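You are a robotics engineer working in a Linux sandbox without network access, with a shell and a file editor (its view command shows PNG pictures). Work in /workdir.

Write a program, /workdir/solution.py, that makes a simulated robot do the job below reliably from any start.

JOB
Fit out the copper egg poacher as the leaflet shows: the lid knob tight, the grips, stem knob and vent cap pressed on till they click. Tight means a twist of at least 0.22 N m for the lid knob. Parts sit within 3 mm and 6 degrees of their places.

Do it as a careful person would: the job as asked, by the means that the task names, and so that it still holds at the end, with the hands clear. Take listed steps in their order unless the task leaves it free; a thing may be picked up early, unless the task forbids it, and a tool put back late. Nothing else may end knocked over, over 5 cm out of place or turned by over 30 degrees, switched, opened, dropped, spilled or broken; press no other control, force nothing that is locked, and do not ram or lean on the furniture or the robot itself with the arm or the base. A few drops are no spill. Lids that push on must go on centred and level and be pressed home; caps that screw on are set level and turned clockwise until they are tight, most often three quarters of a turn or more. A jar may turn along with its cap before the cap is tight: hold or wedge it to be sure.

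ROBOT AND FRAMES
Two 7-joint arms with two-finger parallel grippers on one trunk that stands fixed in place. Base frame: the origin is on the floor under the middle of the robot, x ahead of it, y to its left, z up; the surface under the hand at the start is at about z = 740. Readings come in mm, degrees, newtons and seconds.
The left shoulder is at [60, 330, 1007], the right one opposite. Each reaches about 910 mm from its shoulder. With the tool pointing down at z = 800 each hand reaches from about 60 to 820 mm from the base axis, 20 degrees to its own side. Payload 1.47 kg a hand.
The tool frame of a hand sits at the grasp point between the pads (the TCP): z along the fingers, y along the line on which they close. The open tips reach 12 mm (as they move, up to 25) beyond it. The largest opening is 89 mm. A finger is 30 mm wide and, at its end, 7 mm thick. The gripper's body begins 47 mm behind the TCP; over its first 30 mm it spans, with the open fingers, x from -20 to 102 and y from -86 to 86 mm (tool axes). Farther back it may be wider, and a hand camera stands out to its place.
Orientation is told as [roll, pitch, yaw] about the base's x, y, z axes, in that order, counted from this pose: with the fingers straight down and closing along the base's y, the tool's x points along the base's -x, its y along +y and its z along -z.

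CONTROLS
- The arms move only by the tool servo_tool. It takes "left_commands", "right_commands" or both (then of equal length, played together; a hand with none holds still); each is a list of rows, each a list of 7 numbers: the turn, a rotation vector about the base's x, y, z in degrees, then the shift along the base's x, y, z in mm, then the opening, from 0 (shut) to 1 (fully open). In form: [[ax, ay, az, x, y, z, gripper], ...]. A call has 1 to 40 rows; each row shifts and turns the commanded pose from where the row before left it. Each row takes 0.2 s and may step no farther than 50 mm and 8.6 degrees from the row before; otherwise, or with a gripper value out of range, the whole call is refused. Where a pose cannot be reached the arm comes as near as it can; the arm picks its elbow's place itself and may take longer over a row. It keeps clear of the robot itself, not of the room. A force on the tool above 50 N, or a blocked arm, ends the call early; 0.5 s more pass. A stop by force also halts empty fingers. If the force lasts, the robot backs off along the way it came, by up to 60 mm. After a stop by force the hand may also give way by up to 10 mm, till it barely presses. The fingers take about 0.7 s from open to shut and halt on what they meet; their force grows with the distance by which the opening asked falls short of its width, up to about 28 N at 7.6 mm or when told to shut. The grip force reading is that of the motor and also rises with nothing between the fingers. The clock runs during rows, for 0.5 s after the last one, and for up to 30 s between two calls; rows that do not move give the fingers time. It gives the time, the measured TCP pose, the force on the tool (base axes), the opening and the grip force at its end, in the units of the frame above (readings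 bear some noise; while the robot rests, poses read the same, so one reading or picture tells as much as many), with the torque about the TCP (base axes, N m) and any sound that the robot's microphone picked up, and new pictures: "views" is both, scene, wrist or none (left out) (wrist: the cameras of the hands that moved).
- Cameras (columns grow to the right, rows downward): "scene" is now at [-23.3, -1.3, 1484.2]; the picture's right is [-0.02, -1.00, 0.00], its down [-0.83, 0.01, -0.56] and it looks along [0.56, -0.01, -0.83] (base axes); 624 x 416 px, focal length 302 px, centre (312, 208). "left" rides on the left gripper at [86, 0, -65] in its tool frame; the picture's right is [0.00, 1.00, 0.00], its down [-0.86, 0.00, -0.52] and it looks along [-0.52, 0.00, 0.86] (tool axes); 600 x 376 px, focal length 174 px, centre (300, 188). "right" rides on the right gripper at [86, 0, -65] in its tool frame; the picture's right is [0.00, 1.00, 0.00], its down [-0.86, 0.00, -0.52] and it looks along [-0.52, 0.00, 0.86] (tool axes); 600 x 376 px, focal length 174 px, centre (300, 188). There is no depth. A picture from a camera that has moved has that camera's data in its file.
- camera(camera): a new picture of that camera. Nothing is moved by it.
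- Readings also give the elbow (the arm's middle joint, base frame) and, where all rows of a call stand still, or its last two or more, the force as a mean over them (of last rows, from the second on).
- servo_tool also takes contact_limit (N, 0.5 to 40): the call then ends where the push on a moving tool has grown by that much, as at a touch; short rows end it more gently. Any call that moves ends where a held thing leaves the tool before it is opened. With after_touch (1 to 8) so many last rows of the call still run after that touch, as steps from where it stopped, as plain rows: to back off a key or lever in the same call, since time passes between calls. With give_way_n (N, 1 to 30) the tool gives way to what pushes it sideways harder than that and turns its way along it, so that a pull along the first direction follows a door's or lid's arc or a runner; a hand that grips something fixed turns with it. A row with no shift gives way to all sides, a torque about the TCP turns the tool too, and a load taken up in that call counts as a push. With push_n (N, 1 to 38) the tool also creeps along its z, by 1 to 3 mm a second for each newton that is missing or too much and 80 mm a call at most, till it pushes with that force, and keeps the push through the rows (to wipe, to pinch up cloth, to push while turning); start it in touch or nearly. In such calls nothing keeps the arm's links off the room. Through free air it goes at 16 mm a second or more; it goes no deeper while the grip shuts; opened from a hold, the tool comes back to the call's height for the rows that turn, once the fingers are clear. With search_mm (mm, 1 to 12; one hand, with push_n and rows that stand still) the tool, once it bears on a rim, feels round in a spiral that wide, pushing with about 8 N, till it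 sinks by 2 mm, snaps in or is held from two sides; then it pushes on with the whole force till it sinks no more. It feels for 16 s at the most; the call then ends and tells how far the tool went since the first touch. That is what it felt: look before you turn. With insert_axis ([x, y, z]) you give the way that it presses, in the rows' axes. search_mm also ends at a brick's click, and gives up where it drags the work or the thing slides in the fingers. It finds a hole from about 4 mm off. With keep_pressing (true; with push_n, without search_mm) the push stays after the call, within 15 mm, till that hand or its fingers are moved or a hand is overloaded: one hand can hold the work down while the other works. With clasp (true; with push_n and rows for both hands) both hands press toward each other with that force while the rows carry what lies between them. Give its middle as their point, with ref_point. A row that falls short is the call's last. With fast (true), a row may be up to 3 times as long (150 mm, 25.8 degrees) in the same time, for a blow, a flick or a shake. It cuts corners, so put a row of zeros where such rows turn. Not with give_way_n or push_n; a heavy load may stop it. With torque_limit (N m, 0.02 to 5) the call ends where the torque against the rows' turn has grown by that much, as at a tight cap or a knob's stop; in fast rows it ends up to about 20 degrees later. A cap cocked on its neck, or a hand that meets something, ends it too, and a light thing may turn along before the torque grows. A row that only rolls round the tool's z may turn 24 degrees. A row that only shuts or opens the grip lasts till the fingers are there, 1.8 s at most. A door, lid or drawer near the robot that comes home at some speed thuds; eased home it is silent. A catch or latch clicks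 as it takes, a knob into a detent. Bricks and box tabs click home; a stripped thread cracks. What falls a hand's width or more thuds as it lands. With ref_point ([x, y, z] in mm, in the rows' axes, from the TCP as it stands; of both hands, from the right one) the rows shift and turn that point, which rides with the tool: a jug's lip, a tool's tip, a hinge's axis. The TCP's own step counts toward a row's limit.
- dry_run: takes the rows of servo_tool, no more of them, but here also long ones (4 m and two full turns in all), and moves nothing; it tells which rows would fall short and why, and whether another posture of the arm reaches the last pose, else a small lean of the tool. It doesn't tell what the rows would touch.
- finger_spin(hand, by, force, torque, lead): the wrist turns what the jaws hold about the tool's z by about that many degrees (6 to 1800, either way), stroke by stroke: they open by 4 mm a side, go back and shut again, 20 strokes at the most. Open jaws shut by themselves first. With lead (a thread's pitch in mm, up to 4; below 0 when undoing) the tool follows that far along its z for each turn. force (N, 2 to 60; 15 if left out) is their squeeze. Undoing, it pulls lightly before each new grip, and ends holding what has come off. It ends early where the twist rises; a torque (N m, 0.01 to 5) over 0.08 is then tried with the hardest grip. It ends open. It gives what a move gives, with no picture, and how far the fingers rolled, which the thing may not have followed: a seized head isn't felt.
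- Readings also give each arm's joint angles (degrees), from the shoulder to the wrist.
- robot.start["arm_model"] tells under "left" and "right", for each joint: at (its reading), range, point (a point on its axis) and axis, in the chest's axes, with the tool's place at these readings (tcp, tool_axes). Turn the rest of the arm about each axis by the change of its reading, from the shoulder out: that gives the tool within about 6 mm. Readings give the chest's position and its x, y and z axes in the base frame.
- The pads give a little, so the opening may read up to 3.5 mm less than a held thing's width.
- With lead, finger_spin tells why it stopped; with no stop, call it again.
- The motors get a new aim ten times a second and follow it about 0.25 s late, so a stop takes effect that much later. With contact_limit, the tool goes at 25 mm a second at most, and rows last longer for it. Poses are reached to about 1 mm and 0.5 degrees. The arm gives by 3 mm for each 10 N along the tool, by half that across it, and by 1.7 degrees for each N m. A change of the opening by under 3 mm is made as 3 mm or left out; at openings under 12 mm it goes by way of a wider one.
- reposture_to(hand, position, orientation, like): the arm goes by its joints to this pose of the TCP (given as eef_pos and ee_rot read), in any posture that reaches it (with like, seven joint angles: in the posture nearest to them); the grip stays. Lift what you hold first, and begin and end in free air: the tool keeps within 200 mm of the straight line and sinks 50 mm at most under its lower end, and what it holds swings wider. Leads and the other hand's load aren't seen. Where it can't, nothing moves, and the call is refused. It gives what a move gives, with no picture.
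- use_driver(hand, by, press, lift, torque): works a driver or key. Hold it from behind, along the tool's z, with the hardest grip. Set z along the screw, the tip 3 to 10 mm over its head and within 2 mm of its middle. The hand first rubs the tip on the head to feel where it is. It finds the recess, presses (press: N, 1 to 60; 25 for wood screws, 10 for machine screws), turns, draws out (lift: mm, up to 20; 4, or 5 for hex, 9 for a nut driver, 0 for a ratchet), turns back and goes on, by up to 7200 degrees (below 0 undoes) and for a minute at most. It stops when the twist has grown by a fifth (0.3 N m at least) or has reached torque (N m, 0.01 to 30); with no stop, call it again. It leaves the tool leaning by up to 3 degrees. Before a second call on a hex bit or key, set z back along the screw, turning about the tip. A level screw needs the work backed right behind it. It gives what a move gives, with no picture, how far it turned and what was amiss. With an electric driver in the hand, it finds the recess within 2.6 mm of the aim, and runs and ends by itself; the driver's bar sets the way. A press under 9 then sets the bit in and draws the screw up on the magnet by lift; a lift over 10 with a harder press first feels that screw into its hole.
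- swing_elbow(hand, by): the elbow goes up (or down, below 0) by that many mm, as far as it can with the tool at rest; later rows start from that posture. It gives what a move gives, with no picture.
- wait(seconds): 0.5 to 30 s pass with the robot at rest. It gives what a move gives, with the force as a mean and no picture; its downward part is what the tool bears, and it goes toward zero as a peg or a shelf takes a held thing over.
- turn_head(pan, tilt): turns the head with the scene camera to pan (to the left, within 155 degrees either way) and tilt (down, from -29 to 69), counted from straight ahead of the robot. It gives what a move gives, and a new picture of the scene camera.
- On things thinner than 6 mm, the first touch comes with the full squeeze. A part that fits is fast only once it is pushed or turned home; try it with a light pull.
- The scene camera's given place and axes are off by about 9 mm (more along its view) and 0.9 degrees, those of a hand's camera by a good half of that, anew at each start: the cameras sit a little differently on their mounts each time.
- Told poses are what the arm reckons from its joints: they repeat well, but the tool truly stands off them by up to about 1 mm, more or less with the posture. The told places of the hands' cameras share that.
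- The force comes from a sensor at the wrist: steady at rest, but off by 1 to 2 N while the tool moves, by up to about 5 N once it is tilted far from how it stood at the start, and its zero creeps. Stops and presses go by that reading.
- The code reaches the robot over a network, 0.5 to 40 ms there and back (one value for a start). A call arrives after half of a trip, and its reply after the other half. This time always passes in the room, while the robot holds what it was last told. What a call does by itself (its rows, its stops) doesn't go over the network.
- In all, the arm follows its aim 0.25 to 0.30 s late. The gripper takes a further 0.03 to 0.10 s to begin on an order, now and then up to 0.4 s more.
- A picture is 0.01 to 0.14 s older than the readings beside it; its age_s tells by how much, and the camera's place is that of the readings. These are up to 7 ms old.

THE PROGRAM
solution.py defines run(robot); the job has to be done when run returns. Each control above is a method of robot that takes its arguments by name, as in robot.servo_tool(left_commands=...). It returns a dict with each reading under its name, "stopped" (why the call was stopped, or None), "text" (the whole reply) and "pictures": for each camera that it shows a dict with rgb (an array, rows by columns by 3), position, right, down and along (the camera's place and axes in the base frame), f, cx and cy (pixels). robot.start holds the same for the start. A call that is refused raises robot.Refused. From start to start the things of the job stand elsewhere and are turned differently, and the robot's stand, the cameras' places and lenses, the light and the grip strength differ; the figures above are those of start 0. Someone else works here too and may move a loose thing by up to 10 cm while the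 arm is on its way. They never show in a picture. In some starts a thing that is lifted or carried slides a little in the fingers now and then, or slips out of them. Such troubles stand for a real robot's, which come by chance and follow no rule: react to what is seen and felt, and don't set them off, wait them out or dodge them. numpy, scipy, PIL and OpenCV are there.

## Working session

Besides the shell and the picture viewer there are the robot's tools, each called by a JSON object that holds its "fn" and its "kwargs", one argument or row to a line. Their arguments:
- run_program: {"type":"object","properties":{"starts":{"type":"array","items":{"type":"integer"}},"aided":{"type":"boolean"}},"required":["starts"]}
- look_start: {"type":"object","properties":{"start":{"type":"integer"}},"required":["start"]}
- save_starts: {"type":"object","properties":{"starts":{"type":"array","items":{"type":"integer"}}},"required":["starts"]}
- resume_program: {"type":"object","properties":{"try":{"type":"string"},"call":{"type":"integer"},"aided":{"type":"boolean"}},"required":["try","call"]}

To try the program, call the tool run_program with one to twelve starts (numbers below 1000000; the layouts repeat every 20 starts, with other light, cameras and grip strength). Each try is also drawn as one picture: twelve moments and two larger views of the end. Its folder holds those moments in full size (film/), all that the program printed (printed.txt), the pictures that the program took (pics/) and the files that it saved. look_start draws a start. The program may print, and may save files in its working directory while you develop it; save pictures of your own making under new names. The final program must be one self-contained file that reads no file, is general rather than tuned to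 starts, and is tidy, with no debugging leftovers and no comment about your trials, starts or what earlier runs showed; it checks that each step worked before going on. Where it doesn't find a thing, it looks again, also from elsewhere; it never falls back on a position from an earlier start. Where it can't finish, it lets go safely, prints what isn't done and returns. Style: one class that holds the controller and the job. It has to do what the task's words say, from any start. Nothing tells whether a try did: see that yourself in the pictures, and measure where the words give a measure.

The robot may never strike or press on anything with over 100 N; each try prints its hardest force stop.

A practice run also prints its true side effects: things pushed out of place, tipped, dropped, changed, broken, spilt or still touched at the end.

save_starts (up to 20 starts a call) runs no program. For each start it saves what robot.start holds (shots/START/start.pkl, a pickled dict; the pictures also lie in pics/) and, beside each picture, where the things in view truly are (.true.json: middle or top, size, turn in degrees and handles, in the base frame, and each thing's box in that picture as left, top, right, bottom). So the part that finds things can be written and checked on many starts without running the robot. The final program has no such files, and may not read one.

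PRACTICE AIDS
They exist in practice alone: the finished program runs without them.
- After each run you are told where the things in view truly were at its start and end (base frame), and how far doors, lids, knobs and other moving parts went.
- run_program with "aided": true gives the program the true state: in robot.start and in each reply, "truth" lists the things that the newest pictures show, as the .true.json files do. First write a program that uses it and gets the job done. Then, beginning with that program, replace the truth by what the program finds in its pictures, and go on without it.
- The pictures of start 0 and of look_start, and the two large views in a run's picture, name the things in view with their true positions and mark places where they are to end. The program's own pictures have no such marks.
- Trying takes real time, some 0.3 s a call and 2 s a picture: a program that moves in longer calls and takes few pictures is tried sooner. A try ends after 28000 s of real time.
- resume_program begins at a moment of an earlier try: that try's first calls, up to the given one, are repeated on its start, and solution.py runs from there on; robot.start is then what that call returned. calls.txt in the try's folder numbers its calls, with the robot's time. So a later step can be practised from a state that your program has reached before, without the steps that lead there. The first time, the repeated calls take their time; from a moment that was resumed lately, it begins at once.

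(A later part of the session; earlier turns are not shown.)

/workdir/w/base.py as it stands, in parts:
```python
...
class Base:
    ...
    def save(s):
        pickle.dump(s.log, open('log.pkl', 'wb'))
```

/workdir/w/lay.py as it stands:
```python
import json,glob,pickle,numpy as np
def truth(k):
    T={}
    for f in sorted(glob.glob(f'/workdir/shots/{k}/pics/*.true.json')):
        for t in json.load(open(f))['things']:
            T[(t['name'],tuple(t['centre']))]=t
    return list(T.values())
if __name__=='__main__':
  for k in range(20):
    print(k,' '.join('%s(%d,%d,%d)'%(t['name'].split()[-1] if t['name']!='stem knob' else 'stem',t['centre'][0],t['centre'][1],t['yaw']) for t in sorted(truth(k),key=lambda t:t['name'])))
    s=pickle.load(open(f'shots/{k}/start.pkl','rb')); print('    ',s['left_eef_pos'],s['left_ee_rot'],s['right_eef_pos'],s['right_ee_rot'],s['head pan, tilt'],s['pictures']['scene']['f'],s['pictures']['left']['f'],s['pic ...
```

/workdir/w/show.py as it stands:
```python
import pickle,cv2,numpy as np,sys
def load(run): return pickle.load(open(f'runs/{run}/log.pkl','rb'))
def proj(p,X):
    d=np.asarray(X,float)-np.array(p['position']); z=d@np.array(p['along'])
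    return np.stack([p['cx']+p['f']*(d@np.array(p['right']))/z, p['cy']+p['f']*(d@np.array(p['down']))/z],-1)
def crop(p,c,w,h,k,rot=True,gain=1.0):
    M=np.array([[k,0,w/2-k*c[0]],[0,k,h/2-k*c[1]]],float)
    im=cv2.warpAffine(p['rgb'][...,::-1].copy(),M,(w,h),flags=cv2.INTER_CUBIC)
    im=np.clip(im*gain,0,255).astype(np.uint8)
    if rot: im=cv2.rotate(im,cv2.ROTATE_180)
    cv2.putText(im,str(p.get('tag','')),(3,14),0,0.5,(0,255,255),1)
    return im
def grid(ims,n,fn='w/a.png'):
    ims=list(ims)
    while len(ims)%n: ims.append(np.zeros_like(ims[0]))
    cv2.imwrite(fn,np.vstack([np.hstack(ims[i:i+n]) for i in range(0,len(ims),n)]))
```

{"fn": "run_program", "kwargs": {
  "starts": [285,286,287,288,289,290,291,292,293,294,295,296]
}}

```text
start 285: the program ran to its end; ended at 1021 s after 474 calls; force stops 0; side effects: none; picture: runs/073_start285/film.png
truly, at the start (base frame, mm): copper pan middle [415.0, -70.0, 773.0], turned -90.0 degrees; cup rack middle [498.0, 192.0, 752.0], turned 22.0 degrees; egg cup middle [256.0, -44.0, 761.0], turned -72.0 degrees; egg cup middle [503.0, 381.0, 761.0], turned 89.0 degrees; egg cup middle [290.0, 401.0, 761.0], turned 76.0 degrees; egg cup middle [297.0, 189.0, 761.0], turned -18.0 degrees; copper lid middle [397.0, -391.0, 762.0], turned -4.0 degrees; brass knob collar middle [240.0, -260.0, 744.0], turned 78.0 degrees; side grip middle [574.0, -58.0, 747.0], turned -97.0 degrees; side grip middle [571.0, -195.0, 747.0], turned 43.0 degrees; stem knob middle [333.0, 258.0, 747.0], turned -3.0 degrees; lid knob middle [241.0, -443.0, 753.0], turned 115.0 degrees; vent cap middle [339.0, -267.0, 747.0], turned 177.0 degrees; leaflet middle [737.0, -125.0, 873.0], turned -92.0 degrees
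truly, at the end (base frame, mm): copper pan middle [415.0, -65.0, 773.0], turned -90.0 degrees; copper lid middle [416.0, -65.0, 822.0], turned -90.0 degrees; brass knob collar middle [416.0, -65.0, 828.0], turned 106.0 degrees; side grip middle [416.0, 47.0, 802.0], turned -89.0 degrees; side grip middle [415.0, -177.0, 802.0], turned 89.0 degrees; lid knob middle [416.0, -65.0, 846.0], turned 158.0 degrees; vent cap middle [416.0, -107.0, 831.0], turned -126.0 degrees
the poacher is fitted out

start 286: the program ran to its end; ended at 1084 s after 621 calls; force stops 0; side effects: none; picture: runs/073_start286/film.png
truly, at the start (base frame, mm): copper pan middle [487.0, 40.0, 773.0], turned 84.0 degrees; cup rack middle [665.0, 324.0, 752.0], turned -178.0 degrees; egg cup middle [422.0, 279.0, 761.0], turned -145.0 degrees; egg cup middle [403.0, 374.0, 761.0], turned -65.0 degrees; egg cup middle [315.0, 306.0, 761.0], turned -1.0 degrees; egg cup middle [319.0, 173.0, 761.0], turned 120.0 degrees; copper lid middle [505.0, -270.0, 762.0], turned -10.0 degrees; brass knob collar middle [290.0, -225.0, 744.0], turned -129.0 degrees; side grip middle [331.0, 51.0, 747.0], turned 151.0 degrees; side grip middle [285.0, -112.0, 747.0], turned -60.0 degrees; stem knob middle [334.0, 463.0, 747.0], turned -106.0 degrees; lid knob middle [339.0, -319.0, 753.0], turned 54.0 degrees; vent cap middle [284.0, -442.0, 747.0], turned 107.0 degrees; leaflet middle [744.0, -67.0, 873.0], turned -90.0 degrees
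truly, at the end (base frame, mm): copper pan middle [487.0, 40.0, 773.0], turned 84.0 degrees; cup rack middle [665.0, 324.0, 752.0], turned -178.0 degrees; egg cup middle [422.0, 279.0, 761.0], turned -145.0 degrees; egg cup middle [403.0, 374.0, 761.0], turned -65.0 degrees; egg cup middle [315.0, 306.0, 761.0], turned -1.0 degrees; egg cup middle [319.0, 173.0, 761.0], turned 120.0 degrees; copper lid middle [505.0, -270.0, 762.0], turned -10.0 degrees; brass knob collar middle [290.0, -225.0, 744.0], turned -129.0 degrees; side grip middle [331.0, 51.0, 747.0], turned 151.0 degrees; side grip middle [285.0, -112.0, 747.0], turned -60.0 degrees; stem knob middle [334.0, 463.0, 747.0], turned -106.0 degrees; lid knob middle [339.0, -319.0, 753.0], turned 54.0 degrees; vent cap middle [284.0, -442.0, 747.0], turned 107.0 degrees
  return _methods._mean(a, axis=axis, dtype=dtype,
  ret = um.true_divide(
setback: the right hand's camera shows nothing of the poacher
setback: the right hand's camera shows nothing of the poacher
setback: the right hand's camera shows nothing of the poacher
setback: the right hand's camera shows nothing of the poacher
setback: the right hand's camera shows nothing of the poacher
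setback: the right hand's camera shows nothing of the poacher
setback: the right hand's camera shows nothing of the poacher
setback: the right hand's camera shows nothing of the poacher
setback: the right hand's camera shows nothing of the poacher
setback: the right hand's camera shows nothing of the poacher
setback: the right hand's camera shows nothing of the poacher
setback: the right hand's camera shows nothing of the poacher
setback: the right hand's camera shows nothing of the poacher
not fitted: 2 x side grip, 1 x rack, 1 x stem knob, 4 x egg cup, 1 x lid, 1 x collar, 1 x lid knob, 1 x vent cap

start 287: the program ran to its end; ended at 925 s after 424 calls; force stops 0; side effects: none; picture: runs/073_start287/film.png
truly, at the start (base frame, mm): copper pan middle [517.0, -90.0, 773.0], turned -90.0 degrees; cup rack middle [720.0, 253.0, 752.0], turned -94.0 degrees; egg cup middle [398.0, 162.0, 761.0], turned -11.0 degrees; egg cup middle [356.0, 9.0, 761.0], turned 86.0 degrees; egg cup middle [499.0, 444.0, 761.0], turned 128.0 degrees; egg cup middle [678.0, -38.0, 761.0], turned 5.0 degrees; copper lid middle [598.0, -362.0, 762.0], turned 91.0 degrees; brass knob collar middle [399.0, -453.0, 744.0], turned 112.0 degrees; side grip middle [537.0, 179.0, 747.0], turned -49.0 degrees; side grip middle [505.0, 94.0, 747.0], turned -120.0 degrees; stem knob middle [606.0, 102.0, 747.0], turned -43.0 degrees; lid knob middle [330.0, -290.0, 753.0], turned 174.0 degrees; vent cap middle [345.0, -381.0, 747.0], turned -166.0 degrees
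truly, at the end (base frame, mm): copper pan middle [521.0, -90.0, 773.0], turned -90.0 degrees; cup rack middle [521.0, -89.0, 794.0], turned -90.0 degrees; egg cup middle [555.0, -123.0, 782.0], turned -44.0 degrees; egg cup middle [487.0, -55.0, 782.0], turned 135.0 degrees; egg cup middle [554.0, -55.0, 782.0], turned 44.0 degrees; egg cup middle [486.0, -122.0, 782.0], turned -135.0 degrees; copper lid middle [522.0, -89.0, 822.0], turned -90.0 degrees; brass knob collar middle [522.0, -89.0, 828.0], turned 171.0 degrees; side grip middle [521.0, 22.0, 802.0], turned -89.0 degrees; side grip middle [521.0, -202.0, 802.0], turned -92.0 degrees; stem knob middle [521.0, -89.0, 805.0], turned -44.0 degrees; lid knob middle [522.0, -89.0, 846.0], turned -173.0 degrees
the poacher is fitted out

start 288: the program ran to its end; ended at 1097 s after 522 calls; force stops 0; side effects: none; picture: runs/073_start288/film.png
truly, at the start (base frame, mm): copper pan middle [410.0, -32.0, 773.0], turned -90.0 degrees; cup rack middle [510.0, 211.0, 752.0], turned -85.0 degrees; egg cup middle [330.0, 258.0, 761.0], turned -53.0 degrees; egg cup middle [441.0, 438.0, 761.0], turned -145.0 degrees; egg cup middle [313.0, 355.0, 761.0], turned -81.0 degrees; egg cup middle [260.0, 148.0, 761.0], turned 39.0 degrees; copper lid middle [525.0, -339.0, 762.0], turned 73.0 degrees; brass knob collar middle [249.0, 20.0, 744.0], turned -74.0 degrees; side grip middle [555.0, 7.0, 747.0], turned 94.0 degrees; side grip middle [240.0, -49.0, 747.0], turned -99.0 degrees; stem knob middle [221.0, 287.0, 747.0], turned -139.0 degrees; lid knob middle [341.0, -355.0, 753.0], turned -125.0 degrees; vent cap middle [277.0, -205.0, 747.0], turned -174.0 degrees; leaflet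 middle [734.0, 14.0, 873.0], turned -95.0 degrees
truly, at the end (base frame, mm): copper pan middle [414.0, -35.0, 773.0], turned -91.0 degrees; cup rack middle [414.0, -35.0, 794.0], turned -91.0 degrees; egg cup middle [447.0, -70.0, 782.0], turned -45.0 degrees; egg cup middle [381.0, -1.0, 782.0], turned 136.0 degrees; egg cup middle [380.0, -69.0, 782.0], turned -135.0 degrees; egg cup middle [449.0, -2.0, 782.0], turned 43.0 degrees; copper lid middle [414.0, -35.0, 822.0], turned -91.0 degrees; brass knob collar middle [414.0, -35.0, 828.0], turned -104.0 degrees; side grip middle [415.0, 77.0, 802.0], turned -90.0 degrees; side grip middle [412.0, -147.0, 802.0], turned -91.0 degrees; stem knob middle [414.0, -35.0, 805.0], turned -171.0 degrees; lid knob middle [414.0, -35.0, 846.0], turned -107.0 degrees; vent cap middle [413.0, -77.0, 831.0], turned -171.0 degrees
setback: the side grip doesn't go in
the poacher is fitted out

start 289: the program ran to its end; ended at 1162 s after 553 calls; force stops 0; side effects: none; picture: runs/073_start289/film.png
truly, at the start (base frame, mm): copper pan middle [720.0, 99.0, 773.0], turned 178.0 degrees; cup rack middle [710.0, 318.0, 752.0], turned -79.0 degrees; egg cup middle [501.0, 421.0, 761.0], turned 89.0 degrees; egg cup middle [524.0, 275.0, 761.0], turned 87.0 degrees; egg cup middle [501.0, 516.0, 761.0], turned -22.0 degrees; egg cup middle [519.0, 155.0, 761.0], turned 56.0 degrees; copper lid middle [715.0, -225.0, 762.0], turned 70.0 degrees; brass knob collar middle [476.0, -153.0, 744.0], turned 2.0 degrees; side grip middle [522.0, 73.0, 747.0], turned 85.0 degrees; side grip middle [509.0, -98.0, 747.0], turned 98.0 degrees; stem knob middle [740.0, 460.0, 747.0], turned -4.0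 degrees; lid knob middle [550.0, -424.0, 753.0], turned -51.0 degrees; vent cap middle [565.0, -349.0, 747.0], turned -27.0 degrees
truly, at the end (base frame, mm): copper pan middle [621.0, 16.0, 773.0], turned -96.0 degrees; cup rack middle [621.0, 16.0, 794.0], turned -96.0 degrees; egg cup middle [659.0, 47.0, 782.0], turned 38.0 degrees; egg cup middle [591.0, 53.0, 782.0], turned 129.0 degrees; egg cup middle [653.0, -21.0, 782.0], turned -50.0 degrees; egg cup middle [585.0, -14.0, 782.0], turned -142.0 degrees; copper lid middle [623.0, 16.0, 822.0], turned -97.0 degrees; brass knob collar middle [623.0, 17.0, 828.0], turned 26.0 degrees; side grip middle [633.0, 127.0, 802.0], turned 85.0 degrees; side grip middle [609.0, -96.0, 802.0], turned 83.0 degrees; stem knob middle [621.0, 16.0, 805.0], turned -40.0 degrees; lid knob middle [623.0, 16.0, 846.0], turned -13.0 degrees; vent cap middle [618.0, -25.0, 831.0], turned -3.0 degrees; stitched buffing mop middle [630.0, -690.0, 1111.0], turned -150.0 degrees
the poacher is fitted out

start 290: the program ran to its end; ended at 1148 s after 546 calls; force stops 0; side effects: none; picture: runs/073_start290/film.png
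truly, at the start (base frame, mm): copper pan middle [401.0, 31.0, 773.0], turned -92.0 degrees; cup rack middle [509.0, 451.0, 752.0], turned 82.0 degrees; egg cup middle [243.0, 115.0, 761.0], turned 155.0 degrees; egg cup middle [341.0, 368.0, 761.0], turned 140.0 degrees; egg cup middle [557.0, 283.0, 761.0], turned -78.0 degrees; egg cup middle [322.0, 238.0, 761.0], turned -79.0 degrees; copper lid middle [530.0, -343.0, 762.0], turned -44.0 degrees; brass knob collar middle [464.0, -136.0, 744.0], turned 179.0 degrees; side grip middle [243.0, 342.0, 747.0], turned 64.0 degrees; side grip middle [336.0, -414.0, 747.0], turned -16.0 degrees; stem knob middle [552.0, 134.0, 747.0], turned -172.0 degrees; lid knob middle [236.0, -216.0, 753.0], turned -174.0 degrees; vent cap middle [211.0, -323.0, 747.0], turned -19.0 degrees; leaflet middle [742.0, 26.0, 873.0], turned -92.0 degrees; stitched buffing mop middle [780.0, -740.0, 1111.0], turned 130.0 degrees
truly, at the end (base frame, mm): copper pan middle [403.0, 34.0, 773.0], turned -91.0 degrees; copper lid middle [403.0, 35.0, 822.0], turned -91.0 degrees; brass knob collar middle [403.0, 35.0, 828.0], turned -153.0 degrees; side grip middle [406.0, 146.0, 802.0], turned 89.0 degrees; side grip middle [401.0, -78.0, 802.0], turned 88.0 degrees; lid knob middle [403.0, 35.0, 846.0], turned -161.0 degrees; vent cap middle [402.0, -7.0, 831.0], turned 29.0 degrees; stitched buffing mop middle [580.0, -740.0, 1111.0], turned 170.0 degrees
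setback: the right hand can't get a look at [244. 342. 755.]
setback: the left hand missed the egg cup
setback: there is no clear way for the left hand
the poacher is fitted out

start 291: the program ran to its end; ended at 1008 s after 466 calls; force stops 0; side effects: none; picture: runs/073_start291/film.png
truly, at the start (base frame, mm): copper pan middle [406.0, -80.0, 773.0], turned -92.0 degrees; cup rack middle [478.0, 219.0, 752.0], turned -98.0 degrees; egg cup middle [249.0, -116.0, 761.0], turned 82.0 degrees; egg cup middle [282.0, 205.0, 761.0], turned 12.0 degrees; egg cup middle [308.0, 359.0, 761.0], turned 111.0 degrees; egg cup middle [322.0, 110.0, 761.0], turned 64.0 degrees; copper lid middle [586.0, -416.0, 762.0], turned 75.0 degrees; brass knob collar middle [363.0, -264.0, 744.0], turned 13.0 degrees; side grip middle [263.0, 16.0, 747.0], turned -78.0 degrees; side grip middle [553.0, -195.0, 747.0], turned 1.0 degrees; stem knob middle [213.0, 290.0, 747.0], turned -175.0 degrees; lid knob middle [258.0, -187.0, 753.0], turned -83.0 degrees; vent cap middle [395.0, -383.0, 747.0], turned 84.0 degrees; leaflet middle [701.0, 18.0, 873.0], turned -90.0 degrees
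truly, at the end (base frame, mm): copper pan middle [408.0, -76.0, 773.0], turned -93.0 degrees; cup rack middle [407.0, -76.0, 794.0], turned -93.0 degrees; egg cup middle [372.0, -109.0, 782.0], turned -139.0 degrees; egg cup middle [440.0, -112.0, 782.0], turned -48.0 degrees; egg cup middle [443.0, -44.0, 782.0], turned 44.0 degrees; egg cup middle [375.0, -41.0, 782.0], turned 133.0 degrees; copper lid middle [409.0, -76.0, 822.0], turned -92.0 degrees; brass knob collar middle [409.0, -76.0, 828.0], turned 41.0 degrees; side grip middle [403.0, -187.0, 802.0], turned -93.0 degrees; side grip middle [413.0, 36.0, 802.0], turned 88.0 degrees; stem knob middle [407.0, -76.0, 805.0], turned 152.0 degrees; lid knob middle [409.0, -76.0, 846.0], turned -98.0 degrees
setback: the left hand missed the egg cup
the poacher is fitted out

start 292: the program ran to its end; ended at 1011 s after 477 calls; force stops 0; side effects: none; picture: runs/073_start292/film.png
truly, at the start (base frame, mm): copper pan middle [465.0, 30.0, 773.0], turned -90.0 degrees; cup rack middle [588.0, 306.0, 752.0], turned -97.0 degrees; egg cup middle [390.0, 545.0, 761.0], turned 141.0 degrees; egg cup middle [419.0, 232.0, 761.0], turned 8.0 degrees; egg cup middle [308.0, 423.0, 761.0], turned -58.0 degrees; egg cup middle [606.0, 87.0, 761.0], turned -60.0 degrees; copper lid middle [524.0, -301.0, 762.0], turned -78.0 degrees; brass knob collar middle [405.0, -459.0, 744.0], turned 154.0 degrees; side grip middle [324.0, 12.0, 747.0], turned 97.0 degrees; side grip middle [280.0, -190.0, 747.0], turned 153.0 degrees; stem knob middle [394.0, 395.0, 747.0], turned 56.0 degrees; lid knob middle [300.0, -51.0, 753.0], turned 177.0 degrees; vent cap middle [340.0, -190.0,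 747.0], turned 166.0 degrees; leaflet middle [785.0, -90.0, 873.0], turned -82.0 degrees
truly, at the end (base frame, mm): copper pan middle [468.0, 30.0, 773.0], turned -90.0 degrees; copper lid middle [469.0, 31.0, 822.0], turned -88.0 degrees; brass knob collar middle [469.0, 31.0, 828.0], turned -145.0 degrees; side grip middle [468.0, 142.0, 802.0], turned 91.0 degrees; side grip middle [468.0, -82.0, 802.0], turned 89.0 degrees; lid knob middle [469.0, 31.0, 846.0], turned -166.0 degrees; vent cap middle [470.0, -11.0, 831.0], turned 167.0 degrees
the poacher is fitted out

start 293: the program ran to its end; ended at 892 s after 421 calls; force stops 0; side effects: none; picture: runs/073_start293/film.png
truly, at the start (base frame, mm): copper pan middle [565.0, -20.0, 773.0], turned -90.0 degrees; cup rack middle [723.0, 330.0, 752.0], turned 164.0 degrees; egg cup middle [398.0, 159.0, 761.0], turned -12.0 degrees; egg cup middle [519.0, 339.0, 761.0], turned -1.0 degrees; egg cup middle [423.0, 420.0, 761.0], turned 15.0 degrees; egg cup middle [560.0, 178.0, 761.0], turned 46.0 degrees; copper lid middle [576.0, -376.0, 762.0], turned -89.0 degrees; brass knob collar middle [467.0, -199.0, 744.0], turned -91.0 degrees; side grip middle [369.0, -38.0, 747.0], turned -174.0 degrees; side grip middle [403.0, 32.0, 747.0], turned 68.0 degrees; stem knob middle [459.0, 229.0, 747.0], turned -137.0 degrees; lid knob middle [436.0, -33.0, 753.0], turned -78.0 degrees; vent cap middle [545.0, -183.0, 747.0], turned -148.0 degrees
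truly, at the end (base frame, mm): copper pan middle [568.0, -20.0, 773.0], turned -90.0 degrees; cup rack middle [568.0, -20.0, 794.0], turned 90.0 degrees; egg cup middle [535.0, 14.0, 782.0], turned 134.0 degrees; egg cup middle [534.0, -55.0, 782.0], turned -136.0 degrees; egg cup middle [603.0, -54.0, 782.0], turned -47.0 degrees; egg cup middle [603.0, 14.0, 782.0], turned 44.0 degrees; copper lid middle [568.0, -20.0, 822.0], turned -90.0 degrees; brass knob collar middle [569.0, -20.0, 828.0], turned -61.0 degrees; side grip middle [568.0, 92.0, 802.0], turned -89.0 degrees; side grip middle [567.0, -132.0, 802.0], turned 88.0 degrees; stem knob middle [568.0, -20.0, 805.0], turned -167.0 degrees; lid knob middle [568.0, -20.0, 846.0], turned -93.0 degrees; vent cap middle [568.0, -62.0, 831.0], turned -148.0 degrees
the poacher is fitted out

start 294: the program ran to its end; ended at 1017 s after 477 calls; force stops 0; side effects: none; picture: runs/073_start294/film.png
truly, at the start (base frame, mm): copper pan middle [639.0, 96.0, 773.0], turned -94.0 degrees; cup rack middle [700.0, 374.0, 752.0], turned -73.0 degrees; egg cup middle [446.0, 328.0, 761.0], turned -12.0 degrees; egg cup middle [542.0, 449.0, 761.0], turned -22.0 degrees; egg cup middle [559.0, 620.0, 761.0], turned -46.0 degrees; egg cup middle [534.0, 307.0, 761.0], turned 61.0 degrees; copper lid middle [670.0, -203.0, 762.0], turned 37.0 degrees; brass knob collar middle [495.0, -83.0, 744.0], turned -50.0 degrees; side grip middle [417.0, 112.0, 747.0], turned -174.0 degrees; side grip middle [496.0, 157.0, 747.0], turned -3.0 degrees; stem knob middle [445.0, 220.0, 747.0], turned -51.0 degrees; lid knob middle [494.0, -163.0, 753.0], turned 66.0 degrees; vent cap middle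 [585.0, -378.0, 747.0], turned 5.0 degrees
truly, at the end (base frame, mm): copper pan middle [602.0, 60.0, 773.0], turned -93.0 degrees; copper lid middle [603.0, 61.0, 822.0], turned -92.0 degrees; brass knob collar middle [602.0, 61.0, 828.0], turned -22.0 degrees; side grip middle [608.0, 172.0, 802.0], turned -92.0 degrees; side grip middle [595.0, -51.0, 802.0], turned -95.0 degrees; lid knob middle [603.0, 61.0, 846.0], turned 76.0 degrees; stitched buffing mop middle [580.0, -640.0, 1111.0], turned -150.0 degrees
setback: the left hand missed the rack
the poacher is fitted out

start 295: the program ran to its end; ended at 913 s after 426 calls; force stops 0; side effects: none; picture: runs/073_start295/film.png
truly, at the start (base frame, mm): copper pan middle [415.0, -20.0, 773.0], turned -90.0 degrees; cup rack middle [563.0, 240.0, 752.0], turned 119.0 degrees; egg cup middle [241.0, 207.0, 761.0], turned 102.0 degrees; egg cup middle [371.0, 426.0, 761.0], turned 112.0 degrees; egg cup middle [265.0, 21.0, 761.0], turned -85.0 degrees; egg cup middle [369.0, 319.0, 761.0], turned -141.0 degrees; copper lid middle [452.0, -362.0, 762.0], turned -107.0 degrees; brass knob collar middle [286.0, -172.0, 744.0], turned -93.0 degrees; side grip middle [545.0, 29.0, 747.0], turned -171.0 degrees; side grip middle [274.0, 113.0, 747.0], turned 92.0 degrees; stem knob middle [461.0, 469.0, 747.0], turned 139.0 degrees; lid knob middle [263.0, -284.0, 753.0], turned 93.0 degrees; vent cap middle [212.0, -232.0, 747.0], turned -78.0 degrees; leaflet middle [684.0, -101.0, 873.0], turned -90.0 degrees
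truly, at the end (base frame, mm): copper pan middle [416.0, -19.0, 773.0], turned -90.0 degrees; copper lid middle [416.0, -18.0, 822.0], turned -90.0 degrees; brass knob collar middle [416.0, -18.0, 828.0], turned -93.0 degrees; side grip middle [416.0, -131.0, 802.0], turned 90.0 degrees; side grip middle [416.0, 93.0, 802.0], turned 91.0 degrees; lid knob middle [416.0, -18.0, 846.0], turned 107.0 degrees; vent cap middle [416.0, -60.0, 831.0], turned -78.0 degrees
the poacher is fitted out

start 296: the program ran to its end; ended at 1173 s after 550 calls; force stops 0; side effects: none; picture: runs/073_start296/film.png
truly, at the start (base frame, mm): copper pan middle [440.0, 103.0, 773.0], turned 177.0 degrees; cup rack middle [597.0, 336.0, 752.0], turned -61.0 degrees; egg cup middle [362.0, 376.0, 761.0], turned -65.0 degrees; egg cup middle [256.0, 484.0, 761.0], turned -141.0 degrees; egg cup middle [426.0, 628.0, 761.0], turned 0.0 degrees; egg cup middle [418.0, 267.0, 761.0], turned 19.0 degrees; copper lid middle [473.0, -199.0, 762.0], turned 34.0 degrees; brass knob collar middle [255.0, 42.0, 744.0], turned -119.0 degrees; side grip middle [270.0, 179.0, 747.0], turned -26.0 degrees; side grip middle [255.0, -45.0, 747.0], turned 35.0 degrees; stem knob middle [526.0, 520.0, 747.0], turned 81.0 degrees; lid knob middle [223.0, -273.0, 753.0], turned -54.0 degrees; vent cap middle [280.0, -184.0, 747.0], turned -17.0 degrees; leaflet middle [744.0, -24.0, 873.0], turned -91.0 degrees
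truly, at the end (base frame, mm): copper pan middle [443.0, 104.0, 773.0], turned 176.0 degrees; copper lid middle [443.0, 104.0, 822.0], turned 176.0 degrees; brass knob collar middle [443.0, 103.0, 828.0], turned -93.0 degrees; side grip middle [555.0, 95.0, 802.0], turned -5.0 degrees; side grip middle [331.0, 112.0, 802.0], turned -3.0 degrees; lid knob middle [443.0, 104.0, 846.0], turned 28.0 degrees; vent cap middle [401.0, 107.0, 831.0], turned 13.0 degrees; stitched buffing mop middle [380.0, -690.0, 1111.0], turned -150.0 degrees
setback: the left hand missed the egg cup
setback: the lid knob slipped out of the left hand
the poacher is fitted out
```

```bash
cd /workdir; ls runs/073_start286/pics | head -60; cat src/20_vision.py
```

```text
000_left.json
000_left.png
000_right.json
000_right.png
000_scene.json
000_scene.png
003_scene.json
003_scene.png
005_left.json
005_left.png
008_left.json
008_left.png
010_left.json
010_left.png
013_left.json
013_left.png
015_left.json
015_left.png
018_left.json
018_left.png
020_left.json
020_left.png
025_right.json
025_right.png
027_right.json
027_right.png
030_right.json
030_right.png
032_right.json
032_right.png
034_right.json
034_right.png
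037_right.json
037_right.png
039_right.json
039_right.png
043_left.json
043_left.png
046_left.json
046_left.png
050_right.json
050_right.png
052_right.json
052_right.png
055_right.json
055_right.png
057_right.json
057_right.png
060_right.json
060_right.png
062_right.json
062_right.png
065_scene.json
065_scene.png
067_left.json
067_left.png
070_left.json
070_left.png
072_left.json
072_left.png
    # ------------------------------------------------------------------ pictures

    def snap(self, camera):
        return self.develop(camera, self.robot.camera(camera=camera)["pictures"][camera])

    def develop(self, camera, picture):
        """A picture with its camera, its colours against the table's, and the part that the hand hides."""
        left, _, right = np.linalg.svd([picture["right"], picture["down"], picture["along"]])
        view = Record(camera=camera, rgb=picture["rgb"].astype(np.float32), f=picture["f"], axes=left @ right,
                      origin=np.array(picture["position"], float),
                      centre=np.array([picture["cx"], picture["cy"]]) - 0.5)
        view.open = np.ones(view.rgb.shape[:2], np.uint8)
        if camera in SIDES:
            self.mask_hand(view)
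        logs = np.log(cv2.GaussianBlur(view.rgb, (0, 0), 0.7) + 8)
        pixels, seen = self.pixels(view, box(range(150, 900, 10), range(-600, 600, 10), [TABLE]))
        samples = logs[tuple(pixels[seen].round().astype(int).T[::-1])]
        bluish = samples[(samples[:, 2] - samples[:, 0] > 0.13) & (samples[:, 2] - samples[:, 1] > 0.05)]
        if len(bluish) >= 60 or camera not in self.table_colour:
            self.table_colour[camera] = np.median(np.c_[bluish[:, ::2] - bluish[:, 1:2], bluish[:, 1]], 0)
        channels = logs[..., 0] - logs[..., 1], logs[..., 2] - logs[..., 1], logs[..., 1]
        red, blue, light = (values - float(usual) for values, usual in zip(channels, self.table_colour[camera]))
        warm = red - blue
        vivid = ramp(warm, 0.6, 0.9)
        hue = np.degrees(np.arctan2(-blue - 0.1, red - 0.1))
        grey = ramp(warm, 0.08, 0.24) * (1 - vivid)
        view.colours = {
            "light": light,
            "table": 1 - ramp(np.maximum(np.abs(warm + 0.03) - 0.03, np.abs(red + blue)), 0.1, 0.22),
            "grey": grey,
            "cream": ramp(-blue, 0.08, 0.33) * (1 - vivid),
            "black": np.maximum(0.5 * grey, ramp(light, -0.4, -1.1)) * ramp(warm, 0.7, 0.45),
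            "steel": 1 - vivid,
            "white": ramp(warm, 0.08, 0.24) * ramp(light, 0.0, 0.35),
            "blue": ramp(-warm, 0.15, 0.5),
            "red": vivid * ramp(hue, 30, 18),
            "copper": vivid * ramp(hue, 15, 27) * ramp(hue, 66, 56),
            "yellow": vivid * ramp(hue, 52, 64),
        }
        return view

    def mask_hand(self, view):
        hand = view.camera
        half, tip = self.width(hand) / 2, fingertip(self.width(hand))
        pieces = [piece * [1, side, 1] for side in (-1, 1) for piece in (
            box((-15, 15), (half, half + 13), (tip, tip - 38)),
            np.vstack([box((-18, 18), (half - 2, half + 22), [tip - 34]), box((-22, 22), (5, half + 44), [-50])]))]
        if self.held[hand] is not None:
            pieces.append(self.held[hand].outline)
        margin = 3 if self.mounts[hand].any() else 18
        for piece in pieces:
            hull = cv2.convexHull(self.project(view, self.tcp(hand) + piece @ self.axes(hand).T).astype(np.int32))
            cv2.fillConvexPoly(view.open, hull, 0)
            cv2.polylines(view.open, [hull], True, 0, 2 * margin)

    def lens(self, view, change=()):
        """Where a camera truly is and how it is turned, given how it sits on its mount and a change of that."""
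        mount = self.mounts[view.camera] + np.pad(change, (0, 6 - len(change)))
        return view.origin + mount[:3] @ view.axes, cv2.Rodrigues(np.radians(mount[3:]))[0] @ view.axes

    def project(self, view, points, change=()):
        origin, axes = self.lens(view, change)
        local = (points - origin) @ axes.T
        return view.centre + view.f * local[..., :2] / np.maximum(local[..., 2:], 1.0)

    def under(self, view, pixels):
        """The points of the table's plane that these pixels show."""
        origin, axes = self.lens(view)
        rays = (pixels - view.centre) / view.f @ axes[:2] + axes[2]
        return origin + rays * (TABLE - origin[2]) / np.minimum(rays[..., 2:], -0.1)

    def pixels(self, view, points):
        """Where points fall in a picture, and which of them it shows, at not too flat an angle."""
        pixels, rays = self.project(view, points), view.origin - points
        return pixels, self.shown(view.open, pixels) & (rays[..., 2] > 0.48 * np.linalg.norm(rays, axis=-1))

    @staticmethod
    def shown(mask, pixels):
        corner = np.array(mask.shape[::-1]) - 4
        columns, rows = np.moveaxis(np.clip(pixels, 0, corner).astype(int), -1, 0)
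        return np.all((pixels > 3) & (pixels < corner), -1) & (mask[rows, columns] > 0)

    @staticmethod
    def sample(image, pixels):
        return map_coordinates(image, [pixels[..., 1], pixels[..., 0]], order=1, mode="nearest")

    # --------------------------------------------------------------- model fitting

    def trace(self, view, shape, pose, others=()):
        """Points round a shape's outline in a picture: in its own frame, in pixels, and their normals."""
        corners = self.project(view, placed(shape.points, pose))
        hull = cv2.convexHull(corners.astype(np.float32), returnPoints=False)[:, 0]
        sides = corners[np.roll(hull, -1)] - corners[hull]
        lengths = np.maximum(np.linalg.norm(sides, axis=1), 1e-9)
        along = np.linspace(0, lengths.sum(), int(np.clip(lengths.sum() / 1.5, 16, 240)), endpoint=False)
        side = np.searchsorted(np.cumsum(lengths), along, side="right")
        share = ((along - np.cumsum(lengths)[side]) / lengths[side] + 1)[:, None]
        points = shape.points[hull[side]] * (1 - share) + shape.points[np.roll(hull, -1)[side]] * share
        pixels, keep = self.pixels(view, placed(points, pose))
        normals = (sides / lengths[:, None])[side] @ [[0, -1], [1, 0]]
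        for other in others:
            if other is not shape and other.colour == shape.colour and not (other.hole or shape.hole):
                cover = cv2.convexHull(self.project(view, placed(other.points, pose)).astype(np.float32))[:, 0]
                outward = (np.roll(cover, -1, 0) - cover) @ [[0, -1], [1, 0]]
                outward /= np.maximum(np.linalg.norm(outward, axis=1), 1e-9)[:, None]
                keep &= (pixels @ outward.T - (cover * outward).sum(1)).max(1) > 1.0
        return points[keep], pixels[keep], normals[keep] * (-1 if shape.hole else 1)

    def match(self, view, shapes, pose, window):
        """Pairs the outlines of a thing with the nearest edges in a picture."""
        offsets = np.arange(-window - 3, window + 3.01, 0.25)
        pairs, sought = [(np.zeros((0, 3)), np.zeros((0, 2)), np.zeros((0, 2)))], 0
        for shape in shapes:
            points, pixels, normals = self.trace(view, shape, pose, shapes)
            if not len(points):
                continue
            across = pixels[:, None] + offsets[:, None] * normals[:, None]
            profile = np.stack([self.sample(view.rgb[..., c], across) for c in range(3)], -1)
            slope = 4 * gaussian_filter1d(profile, 2.5, axis=1, order=1)
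            each = np.arange(len(points))
            if shape.colour is None:
                steep = np.linalg.norm(slope, axis=-1) * (np.abs(offsets) <= window)
                good = steep.max(1) > 3
            else:
                fall = -4 * gaussian_filter1d(self.sample(view.colours[shape.colour], across), 3, axis=1, order=1)
                border = 12 + fall[:, 12:-12].argmax(1)
                good = fall[each, border] > 0.12
                contrast = profile[each, border + 8] - profile[each, border - 5]
                steep = np.maximum(np.einsum("ijc,ic->ij", slope, contrast), 0)
                steep[np.abs(offsets - offsets[border][:, None]) > 2] = 0
            peak = np.clip(steep.argmax(1), 1, len(offsets) - 2)
            before, top, after = (steep[each, peak + k] for k in (-1, 0, 1))
            good &= (before > 0) & (after > 0)
            offset = offsets[peak] + 0.125 * (before - after) / np.minimum(before - 2 * top + after, -1e-6)
            pairs.append((points[good], normals[good], (pixels + offset[:, None] * normals)[good]))
            sought += len(points)
        points, normals, edges = (np.vstack(column) for column in zip(*pairs))
        return Record(view=view, points=points, normals=normals, edges=edges, sought=sought)

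    def misfit(self, match, pose, change=()):
        return ((self.project(match.view, placed(match.points, pose), change) - match.edges) * match.normals).sum(1)

    def fit(self, views, shapes, pose, windows=(4, 2, 1.5), free=(1, 1, 0, 1), align=False):
        """Moves a thing's model onto its edges; gives the pose and the share of the outline that bears it out.

        With align, pictures from opposite sides are also brought to agree, by a shift of the camera on its mount.
        """
        pose, size = np.array(pose, float), len(pose)
        free = np.r_[np.pad(free, (0, size - len(free))), [align and len(views) > 1] * 3].astype(float)
        origins, score = [view.origin for view in views], 0.0
        for window in windows:
            matches = [self.match(view, shapes, pose, window) for view in views]
            if sum(len(match.points) for match in matches) < 8:
                score = 0.0
                break
            change, left = best_change(
                lambda change: np.concatenate([self.misfit(match, pose + (free * change)[:size], (free * change)[size:])
                                               for match in matches]),
                [0.05, 0.05, 0.15] + [0.05] * (size - 3) + [0.5, 0.5, 1.0], 0.2 * window)
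            pose = pose + (free * change)[:size]
            for view in views:
                view.origin = view.origin + (free * change)[size:] @ view.axes
            score = np.sum(np.abs(left) < 0.8) / max(sum(match.sought for match in matches), 16)
        if score < 0.4 or np.linalg.norm(views[0].origin - origins[0]) > 7:
            for view, origin in zip(views, origins):
                view.origin = origin
            return pose, min(score, 0.4)
        return pose, score

    def find_turn(self, views, what, pose):
        """Tries all turns of a thing for the one at which its signs stand out best."""
        colour, strong, weak = what.signs
        yaws = np.arange(0.0, what.period, 3.0)
        points = np.array([placed(np.vstack([strong, weak]), np.r_[pose[:3], yaw]) for yaw in yaws])
        evidence = np.zeros(len(yaws))
        for view in views:
            pixels, seen = self.pixels(view, points)
            values = self.sample(view.colours[colour], pixels) * seen
            means = [values[:, part].sum(1) / np.maximum(seen[:, part].sum(1), 1)
                     for part in (slice(len(strong)), slice(len(strong), None))]
            evidence += (means[0] - means[1]) * seen.mean(1) ** 2
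        return np.r_[pose[:3], yaws[evidence.argmax()]]

    def find_tab(self, views, pose):
        """Tries all turns of a cup for the one at which the edges of its tab show best, be they light or dark."""
        poses = pose + np.arange(0, 360, 1.5)[:, None] * np.eye(len(pose))[3]
        points, evidence = np.array([placed(TAB_EDGES, each) for each in poses]), 0.0
        for view in views:
            down, right = np.gradient(cv2.GaussianBlur(view.colours["light"], (0, 0), 0.6))
            steps = (right + 1j * down) ** 2 / (right ** 2 + down ** 2 + 0.03 ** 2) * view.open
            pixels = self.project(view, points)
            spans = (pixels[..., -1, :] - pixels[..., 0, :]) @ [1, -1j]
            along = self.sample(steps, pixels[..., 1:-1, :]).mean(-1) * spans ** 2 / (np.abs(spans) + 1e-6)
            evidence -= along.real @ [1, 1, 1, 1, 0.5, 0.5]
        return poses[gaussian_filter1d(evidence, 1, mode="wrap").argmax()]

    def locate(self, views, what, pose, lift=False, align=False):
        """The pose of a thing that lies about there, turned any way."""
        windows = (9, 4, 2, 1.5) if what.spot[2] > 50 else (5, 3, 2, 1.5)
        if what.body:
            pose, score = self.fit(views, what.body, pose, windows[:2], (1, 1, lift, 0), align)
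            if score < 0.25:
                return pose, score
            windows = windows[1:]
        if what.period:
            pose = self.find_turn(views, what, pose)
        return self.fit(views, what.body + what.marks, pose, windows, (1, 1, lift, what.period > 0), align)
```

```bash
cd /workdir; python3 - <<'E'
from PIL import Image
d='runs/073_start286/pics/'
names=['003_scene','005_left','015_left','025_right','027_right','030_right','034_right','037_right','000_right']
W,Hh=600,376
im=Image.new('RGB',(W*3,Hh*3))
for i,n in enumerate(names):
    im.paste(Image.open(d+n+'.png').convert('RGB').resize((W,Hh)),((i%3)*W,(i//3)*Hh))
im.save('w/m286.png')
E
ls w | head -150
```

```text
R.pkl
_res.py
a.png
b.png
ba1.py
ba2.py
base.py
base2.py
dev_collect.py
dev_k.py
dev_log.py
dev_m.py
dev_p.py
dev_q.py
dev_s.py
dev_t.py
dev_truth.py
dev_x.py
drops.pkl
e.py
e1.py
e2.py
e3.py
e4.py
ed.py
ends.png
ends.py
first.py
g1.py
g2.npy
g2.py
g3.py
g4.py
g5.py
g6.py
geo.py
h1.py
h2.pkl
h2.py
h3.py
h4.py
j1.py
j2.py
j3.py
kin.py
lay.py
leaf.png
leaf.py
m0.png
m1.png
m2.png
m286.png
m3.png
mk.sh
mount4.pkl
mounts.pkl
mounts0.pkl
mounts6.pkl
o.png
o1.txt
o2.txt
off.py
ov.py
p.sh
prof
res.sh
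shape.py
shelf.pkl
show.py
st.py
t.py
t2.py
```

View /workdir/w/m286.png

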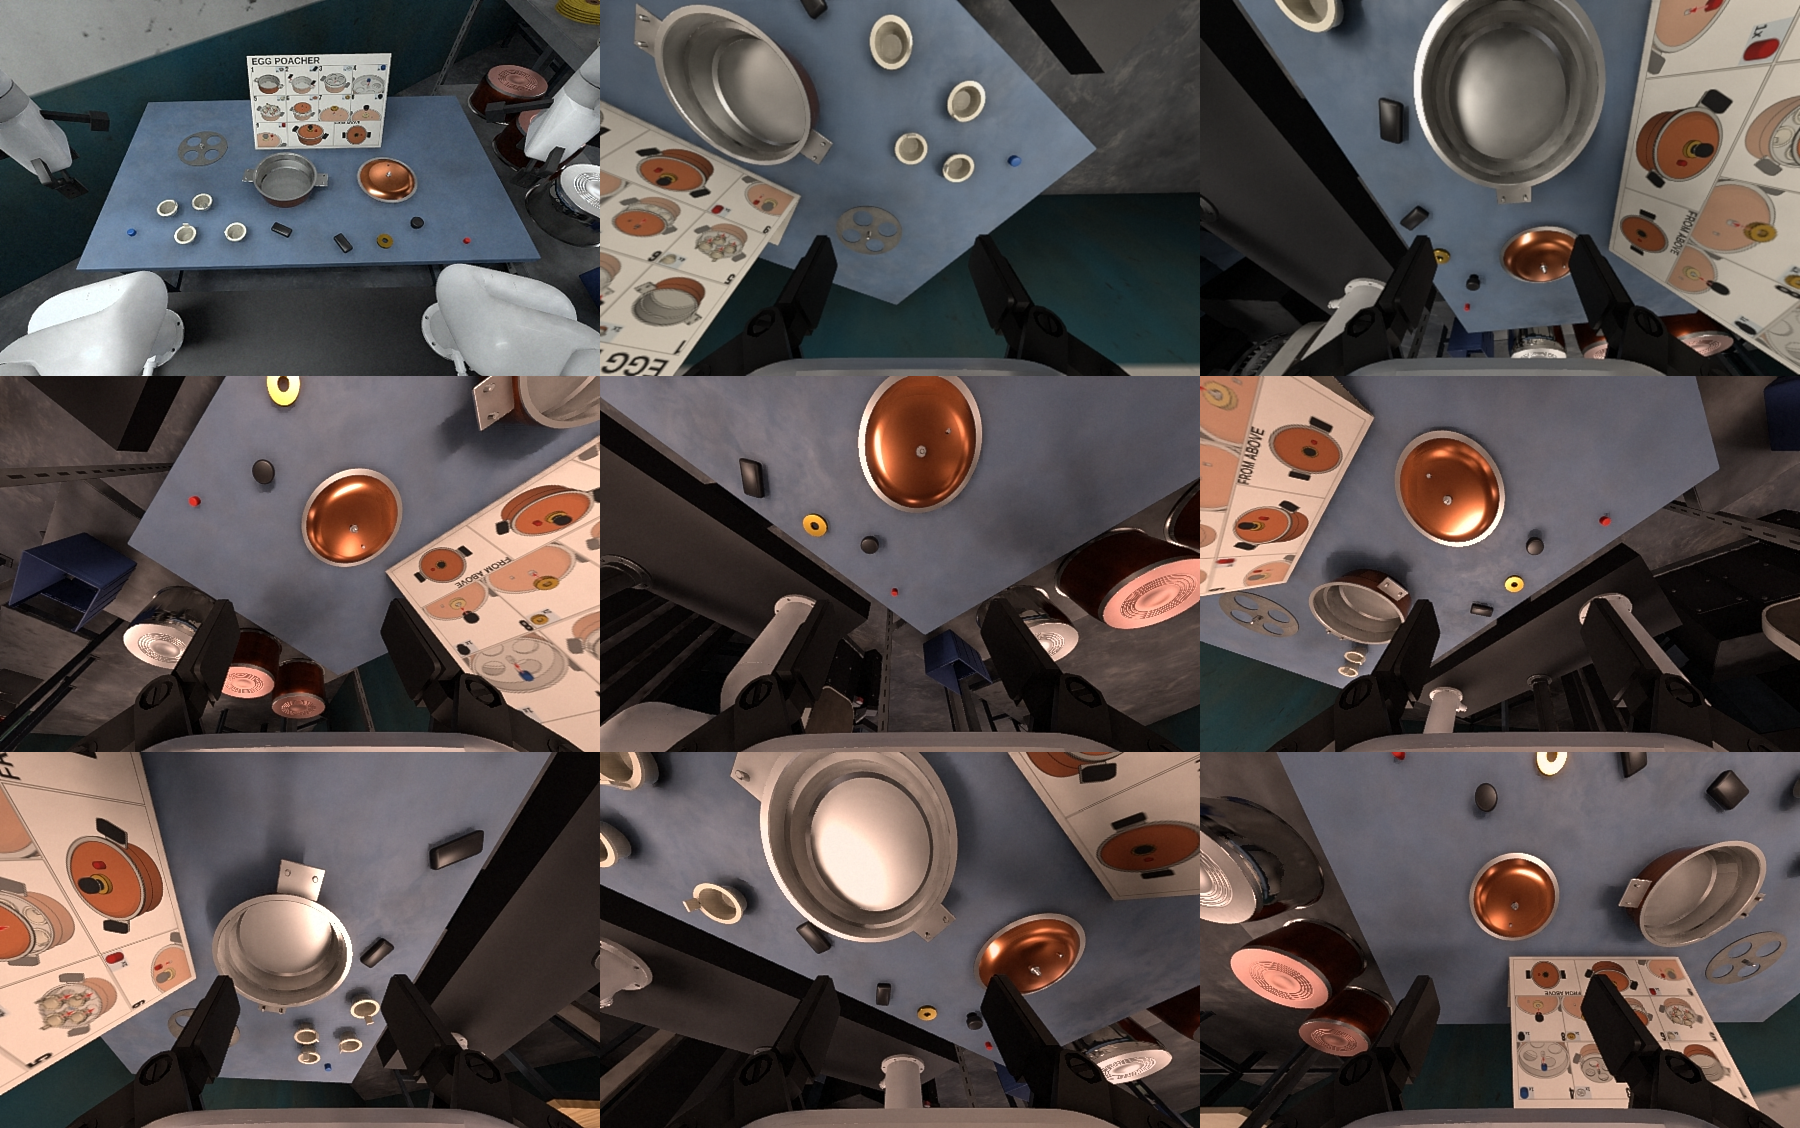

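```bash
cd /workdir; cat w/off.py; ls runs | sed 's/_.*//' | uniq -c | tail -30 | tr '\n' ';'; cat runs/073_start286/pics/025_right.json; ls shots | wc -l; nproc; df -h . | tail -1
```

```text
import sys,glob,pickle,time,types,os; sys.path.insert(0,'w')
from show import crop,grid
from lay import truth
exec(''.join(open(f).read() for f in sorted(glob.glob('src/[0-9]*.py'))))
np.set_printoptions(suppress=True,precision=2,linewidth=200)
NAMES={'copper pan':PAN,'cup rack':RACK,'egg cup':CUP,'copper lid':LID,'brass knob collar':COLLAR,'side grip':GRIP,'stem knob':STEM_KNOB,'lid knob':LID_KNOB,'vent cap':VENT_CAP}
def load(run):
    d=glob.glob('runs/'+run+'*')[0]; L=pickle.load(open(d+'/log.pkl','rb'))
    k=int(d.split('start')[1]); s=pickle.load(open(f'shots/{k%20}/start.pkl','rb'))
    j=PoacherJob(types.SimpleNamespace(start=s)); return j,L,k
def dev(j,p):
    j.now=p['state']; return j.develop(p['cam'],p)
def terr(T,what,pose):
    c=[t for t in T if NAMES.get(t['name']) is what]
    if not c: return np.full(3,99.)
    t=min(c,key=lambda t:apart(t['centre'],pose))
    return np.r_[pose[:2]-t['centre'][:2],wrap(pose[3]-t['yaw'],what.period) if what.period else 0]
def draw(j,v,items,c=None,k=1,w=600,h=376,tag='',rot=True,gain=1.0):
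    c=v.centre if c is None else (j.project(v,np.array(c[:3],float)) if len(c)>2 else np.array(c))
    rgb=v.rgb*(0.6+0.4*v.open[...,None])
    im=crop(dict(rgb=rgb.astype(np.uint8),tag=''),c,w,h,k,rot=False,gain=gain)
    for shapes,pose in items:
        for s in shapes:
            _,px,_=j.trace(v,s,pose,shapes)
            for q in (px-c)*k+[w/2,h/2]:
                if 0<=q[0]<w-1 and 0<=q[1]<h-1: im[int(round(q[1])),int(round(q[0]))]=(0,255,0)
    if rot and v.camera!='scene': im=cv2.rotate(im,cv2.ROTATE_180)
    cv2.putText(im,tag,(3,14),0,0.5,(0,255,255),1); return im
KIND={k.name:k for k in KINDS}
def load2(run):
    d='runs/'+run if os.path.isdir('runs/'+run) else sorted(glob.glob('runs/'+run+'*'))[-1]; L=pickle.load(open(d+'/log.pkl','rb'))
    k=int(d.split('start')[1]); s=pickle.load(open(f'shots/{k%20}/start.pkl','rb'))
    F=[f for f in sorted(glob.glob(d+'/pics/*.png'),key=lambda f:int(os.path.basename(f).split('_')[0])) if not os.path.basename(f).startswith('000')]
    assert len(F)>=len(L),(len(F),len(L))
    for p,f in zip(L,F): p['file']=f; assert p['cam'] in f
    return PoacherJob(types.SimpleNamespace(start=s)),L
def view(j,p):
    j.now=p['state']; j.mounts=p['mounts']; j.table=p['table']; j.leaflet=p['leaflet']
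    j.held={h:None for h in SIDES}
    if p['held']: j.held[p['cam']]=Record(**p['held'])
    pic=dict(rgb=cv2.imread(p['file'])[...,::-1],right=p['axes'][0],down=p['axes'][1],along=p['axes'][2],f=p['f'],position=p['origin'],cx=p['centre'][0]+.5,cy=p['centre'][1]+.5)
    return j.develop(p['cam'],pic)
def thing(p,name,fitted=None): return [t for t in p['things'] if t.kind==name and fitted in (None,t.fitted)]
def over(j,v,shapes,pose,c=None,k=1.3,w=780,h=490,tag='',win=2,gain=1.0):
    c=v.centre if c is None else j.project(v,np.array(c[:3],float))
    a=draw(j,v,[],c,k,w,h,'',rot=False,gain=gain)
    for s in shapes:
        for q in (j.trace(v,s,pose,shapes)[1]-c)*k+[w/2,h/2]: cv2.circle(a,tuple(int(round(x)) for x in q),1,(0,255,0),-1)
    m=j.match(v,shapes,pose,win); r=j.misfit(m,pose)
    for q,e in zip((m.edges-c)*k+[w/2,h/2],r):
        if abs(e)>0.8: cv2.circle(a,tuple(int(round(x)) for x in q),1,(0,0,255),-1)
    a=cv2.rotate(a,cv2.ROTATE_180); cv2.putText(a,tag,(3,14),0,0.5,(0,255,255),1); return a
def restore(j,p):
    j.now=p['state']; j.mounts=p['mounts']; j.table=p['table']; j.leaflet=p['leaflet']
    j.things=[Record(kind=KIND[t.kind],pose=t.pose,base=(1 if t.fitted else None),local=None) for t in p['things']]
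import io,base64,zlib
_FIXED = {('k', i): k for i, k in enumerate(KINDS)}; _FIXED['p', 0] = PLUMB
class _U(pickle.Unpickler):
    def persistent_load(self, key): return _FIXED[tuple(key)]
def state(run, call):
    d=sorted(glob.glob('runs/'+run+'*'))[-1]; S=pickle.load(open(d+'/states.pkl','rb'))
    j,L=load2(run); vars(j).update(_U(io.BytesIO(zlib.decompress(base64.b64decode(S[call])))).load()); j.now=dict(L[-1]['state'])
    for h in SIDES: put(j,h,j.parking[h])
    return j,L
def put(j,h,q):
    tcp,tool,_,_=j.forward(h,q); j.now=dict(j.now); j.now[h+'_joint angles']=list(q); j.now[h+'_eef_pos']=list(tcp); j.aim[h]=tcp
    j.now[h+'_ee_rot']=list(Rotation.from_matrix(tool@FINGERS_DOWN).as_euler('xyz',degrees=True)); j.now[h+'_grip_width']=j.held[h].width if j.held[h] is not None else j.opening[h]
     12 039;      5 040;      4 041;      4 042;      1 043;      1 044;      1 045;      1 046;      1 047;      2 048;     10 049;      2 050;      8 051;      1 052;     10 053;     12 059;     12 060;      1 061;      1 062;      1 063;      1 064;     10 065;     12 066;      1 067;     12 068;      1 069;      1 070;     12 071;      2 072;     12 073;{"position": [364.1, -259.3, 1064.9], "right": [0.6842, 0.7293, 0.0006], "down": [0.6253, -0.587, 0.5143], "along": [0.3755, -0.3514, -0.8576], "f": 174.5, "cx": 300.0, "cy": 188.0, "age_s": 0.036}101
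2
/dev/vda        252G   11G   71G  14% /
```

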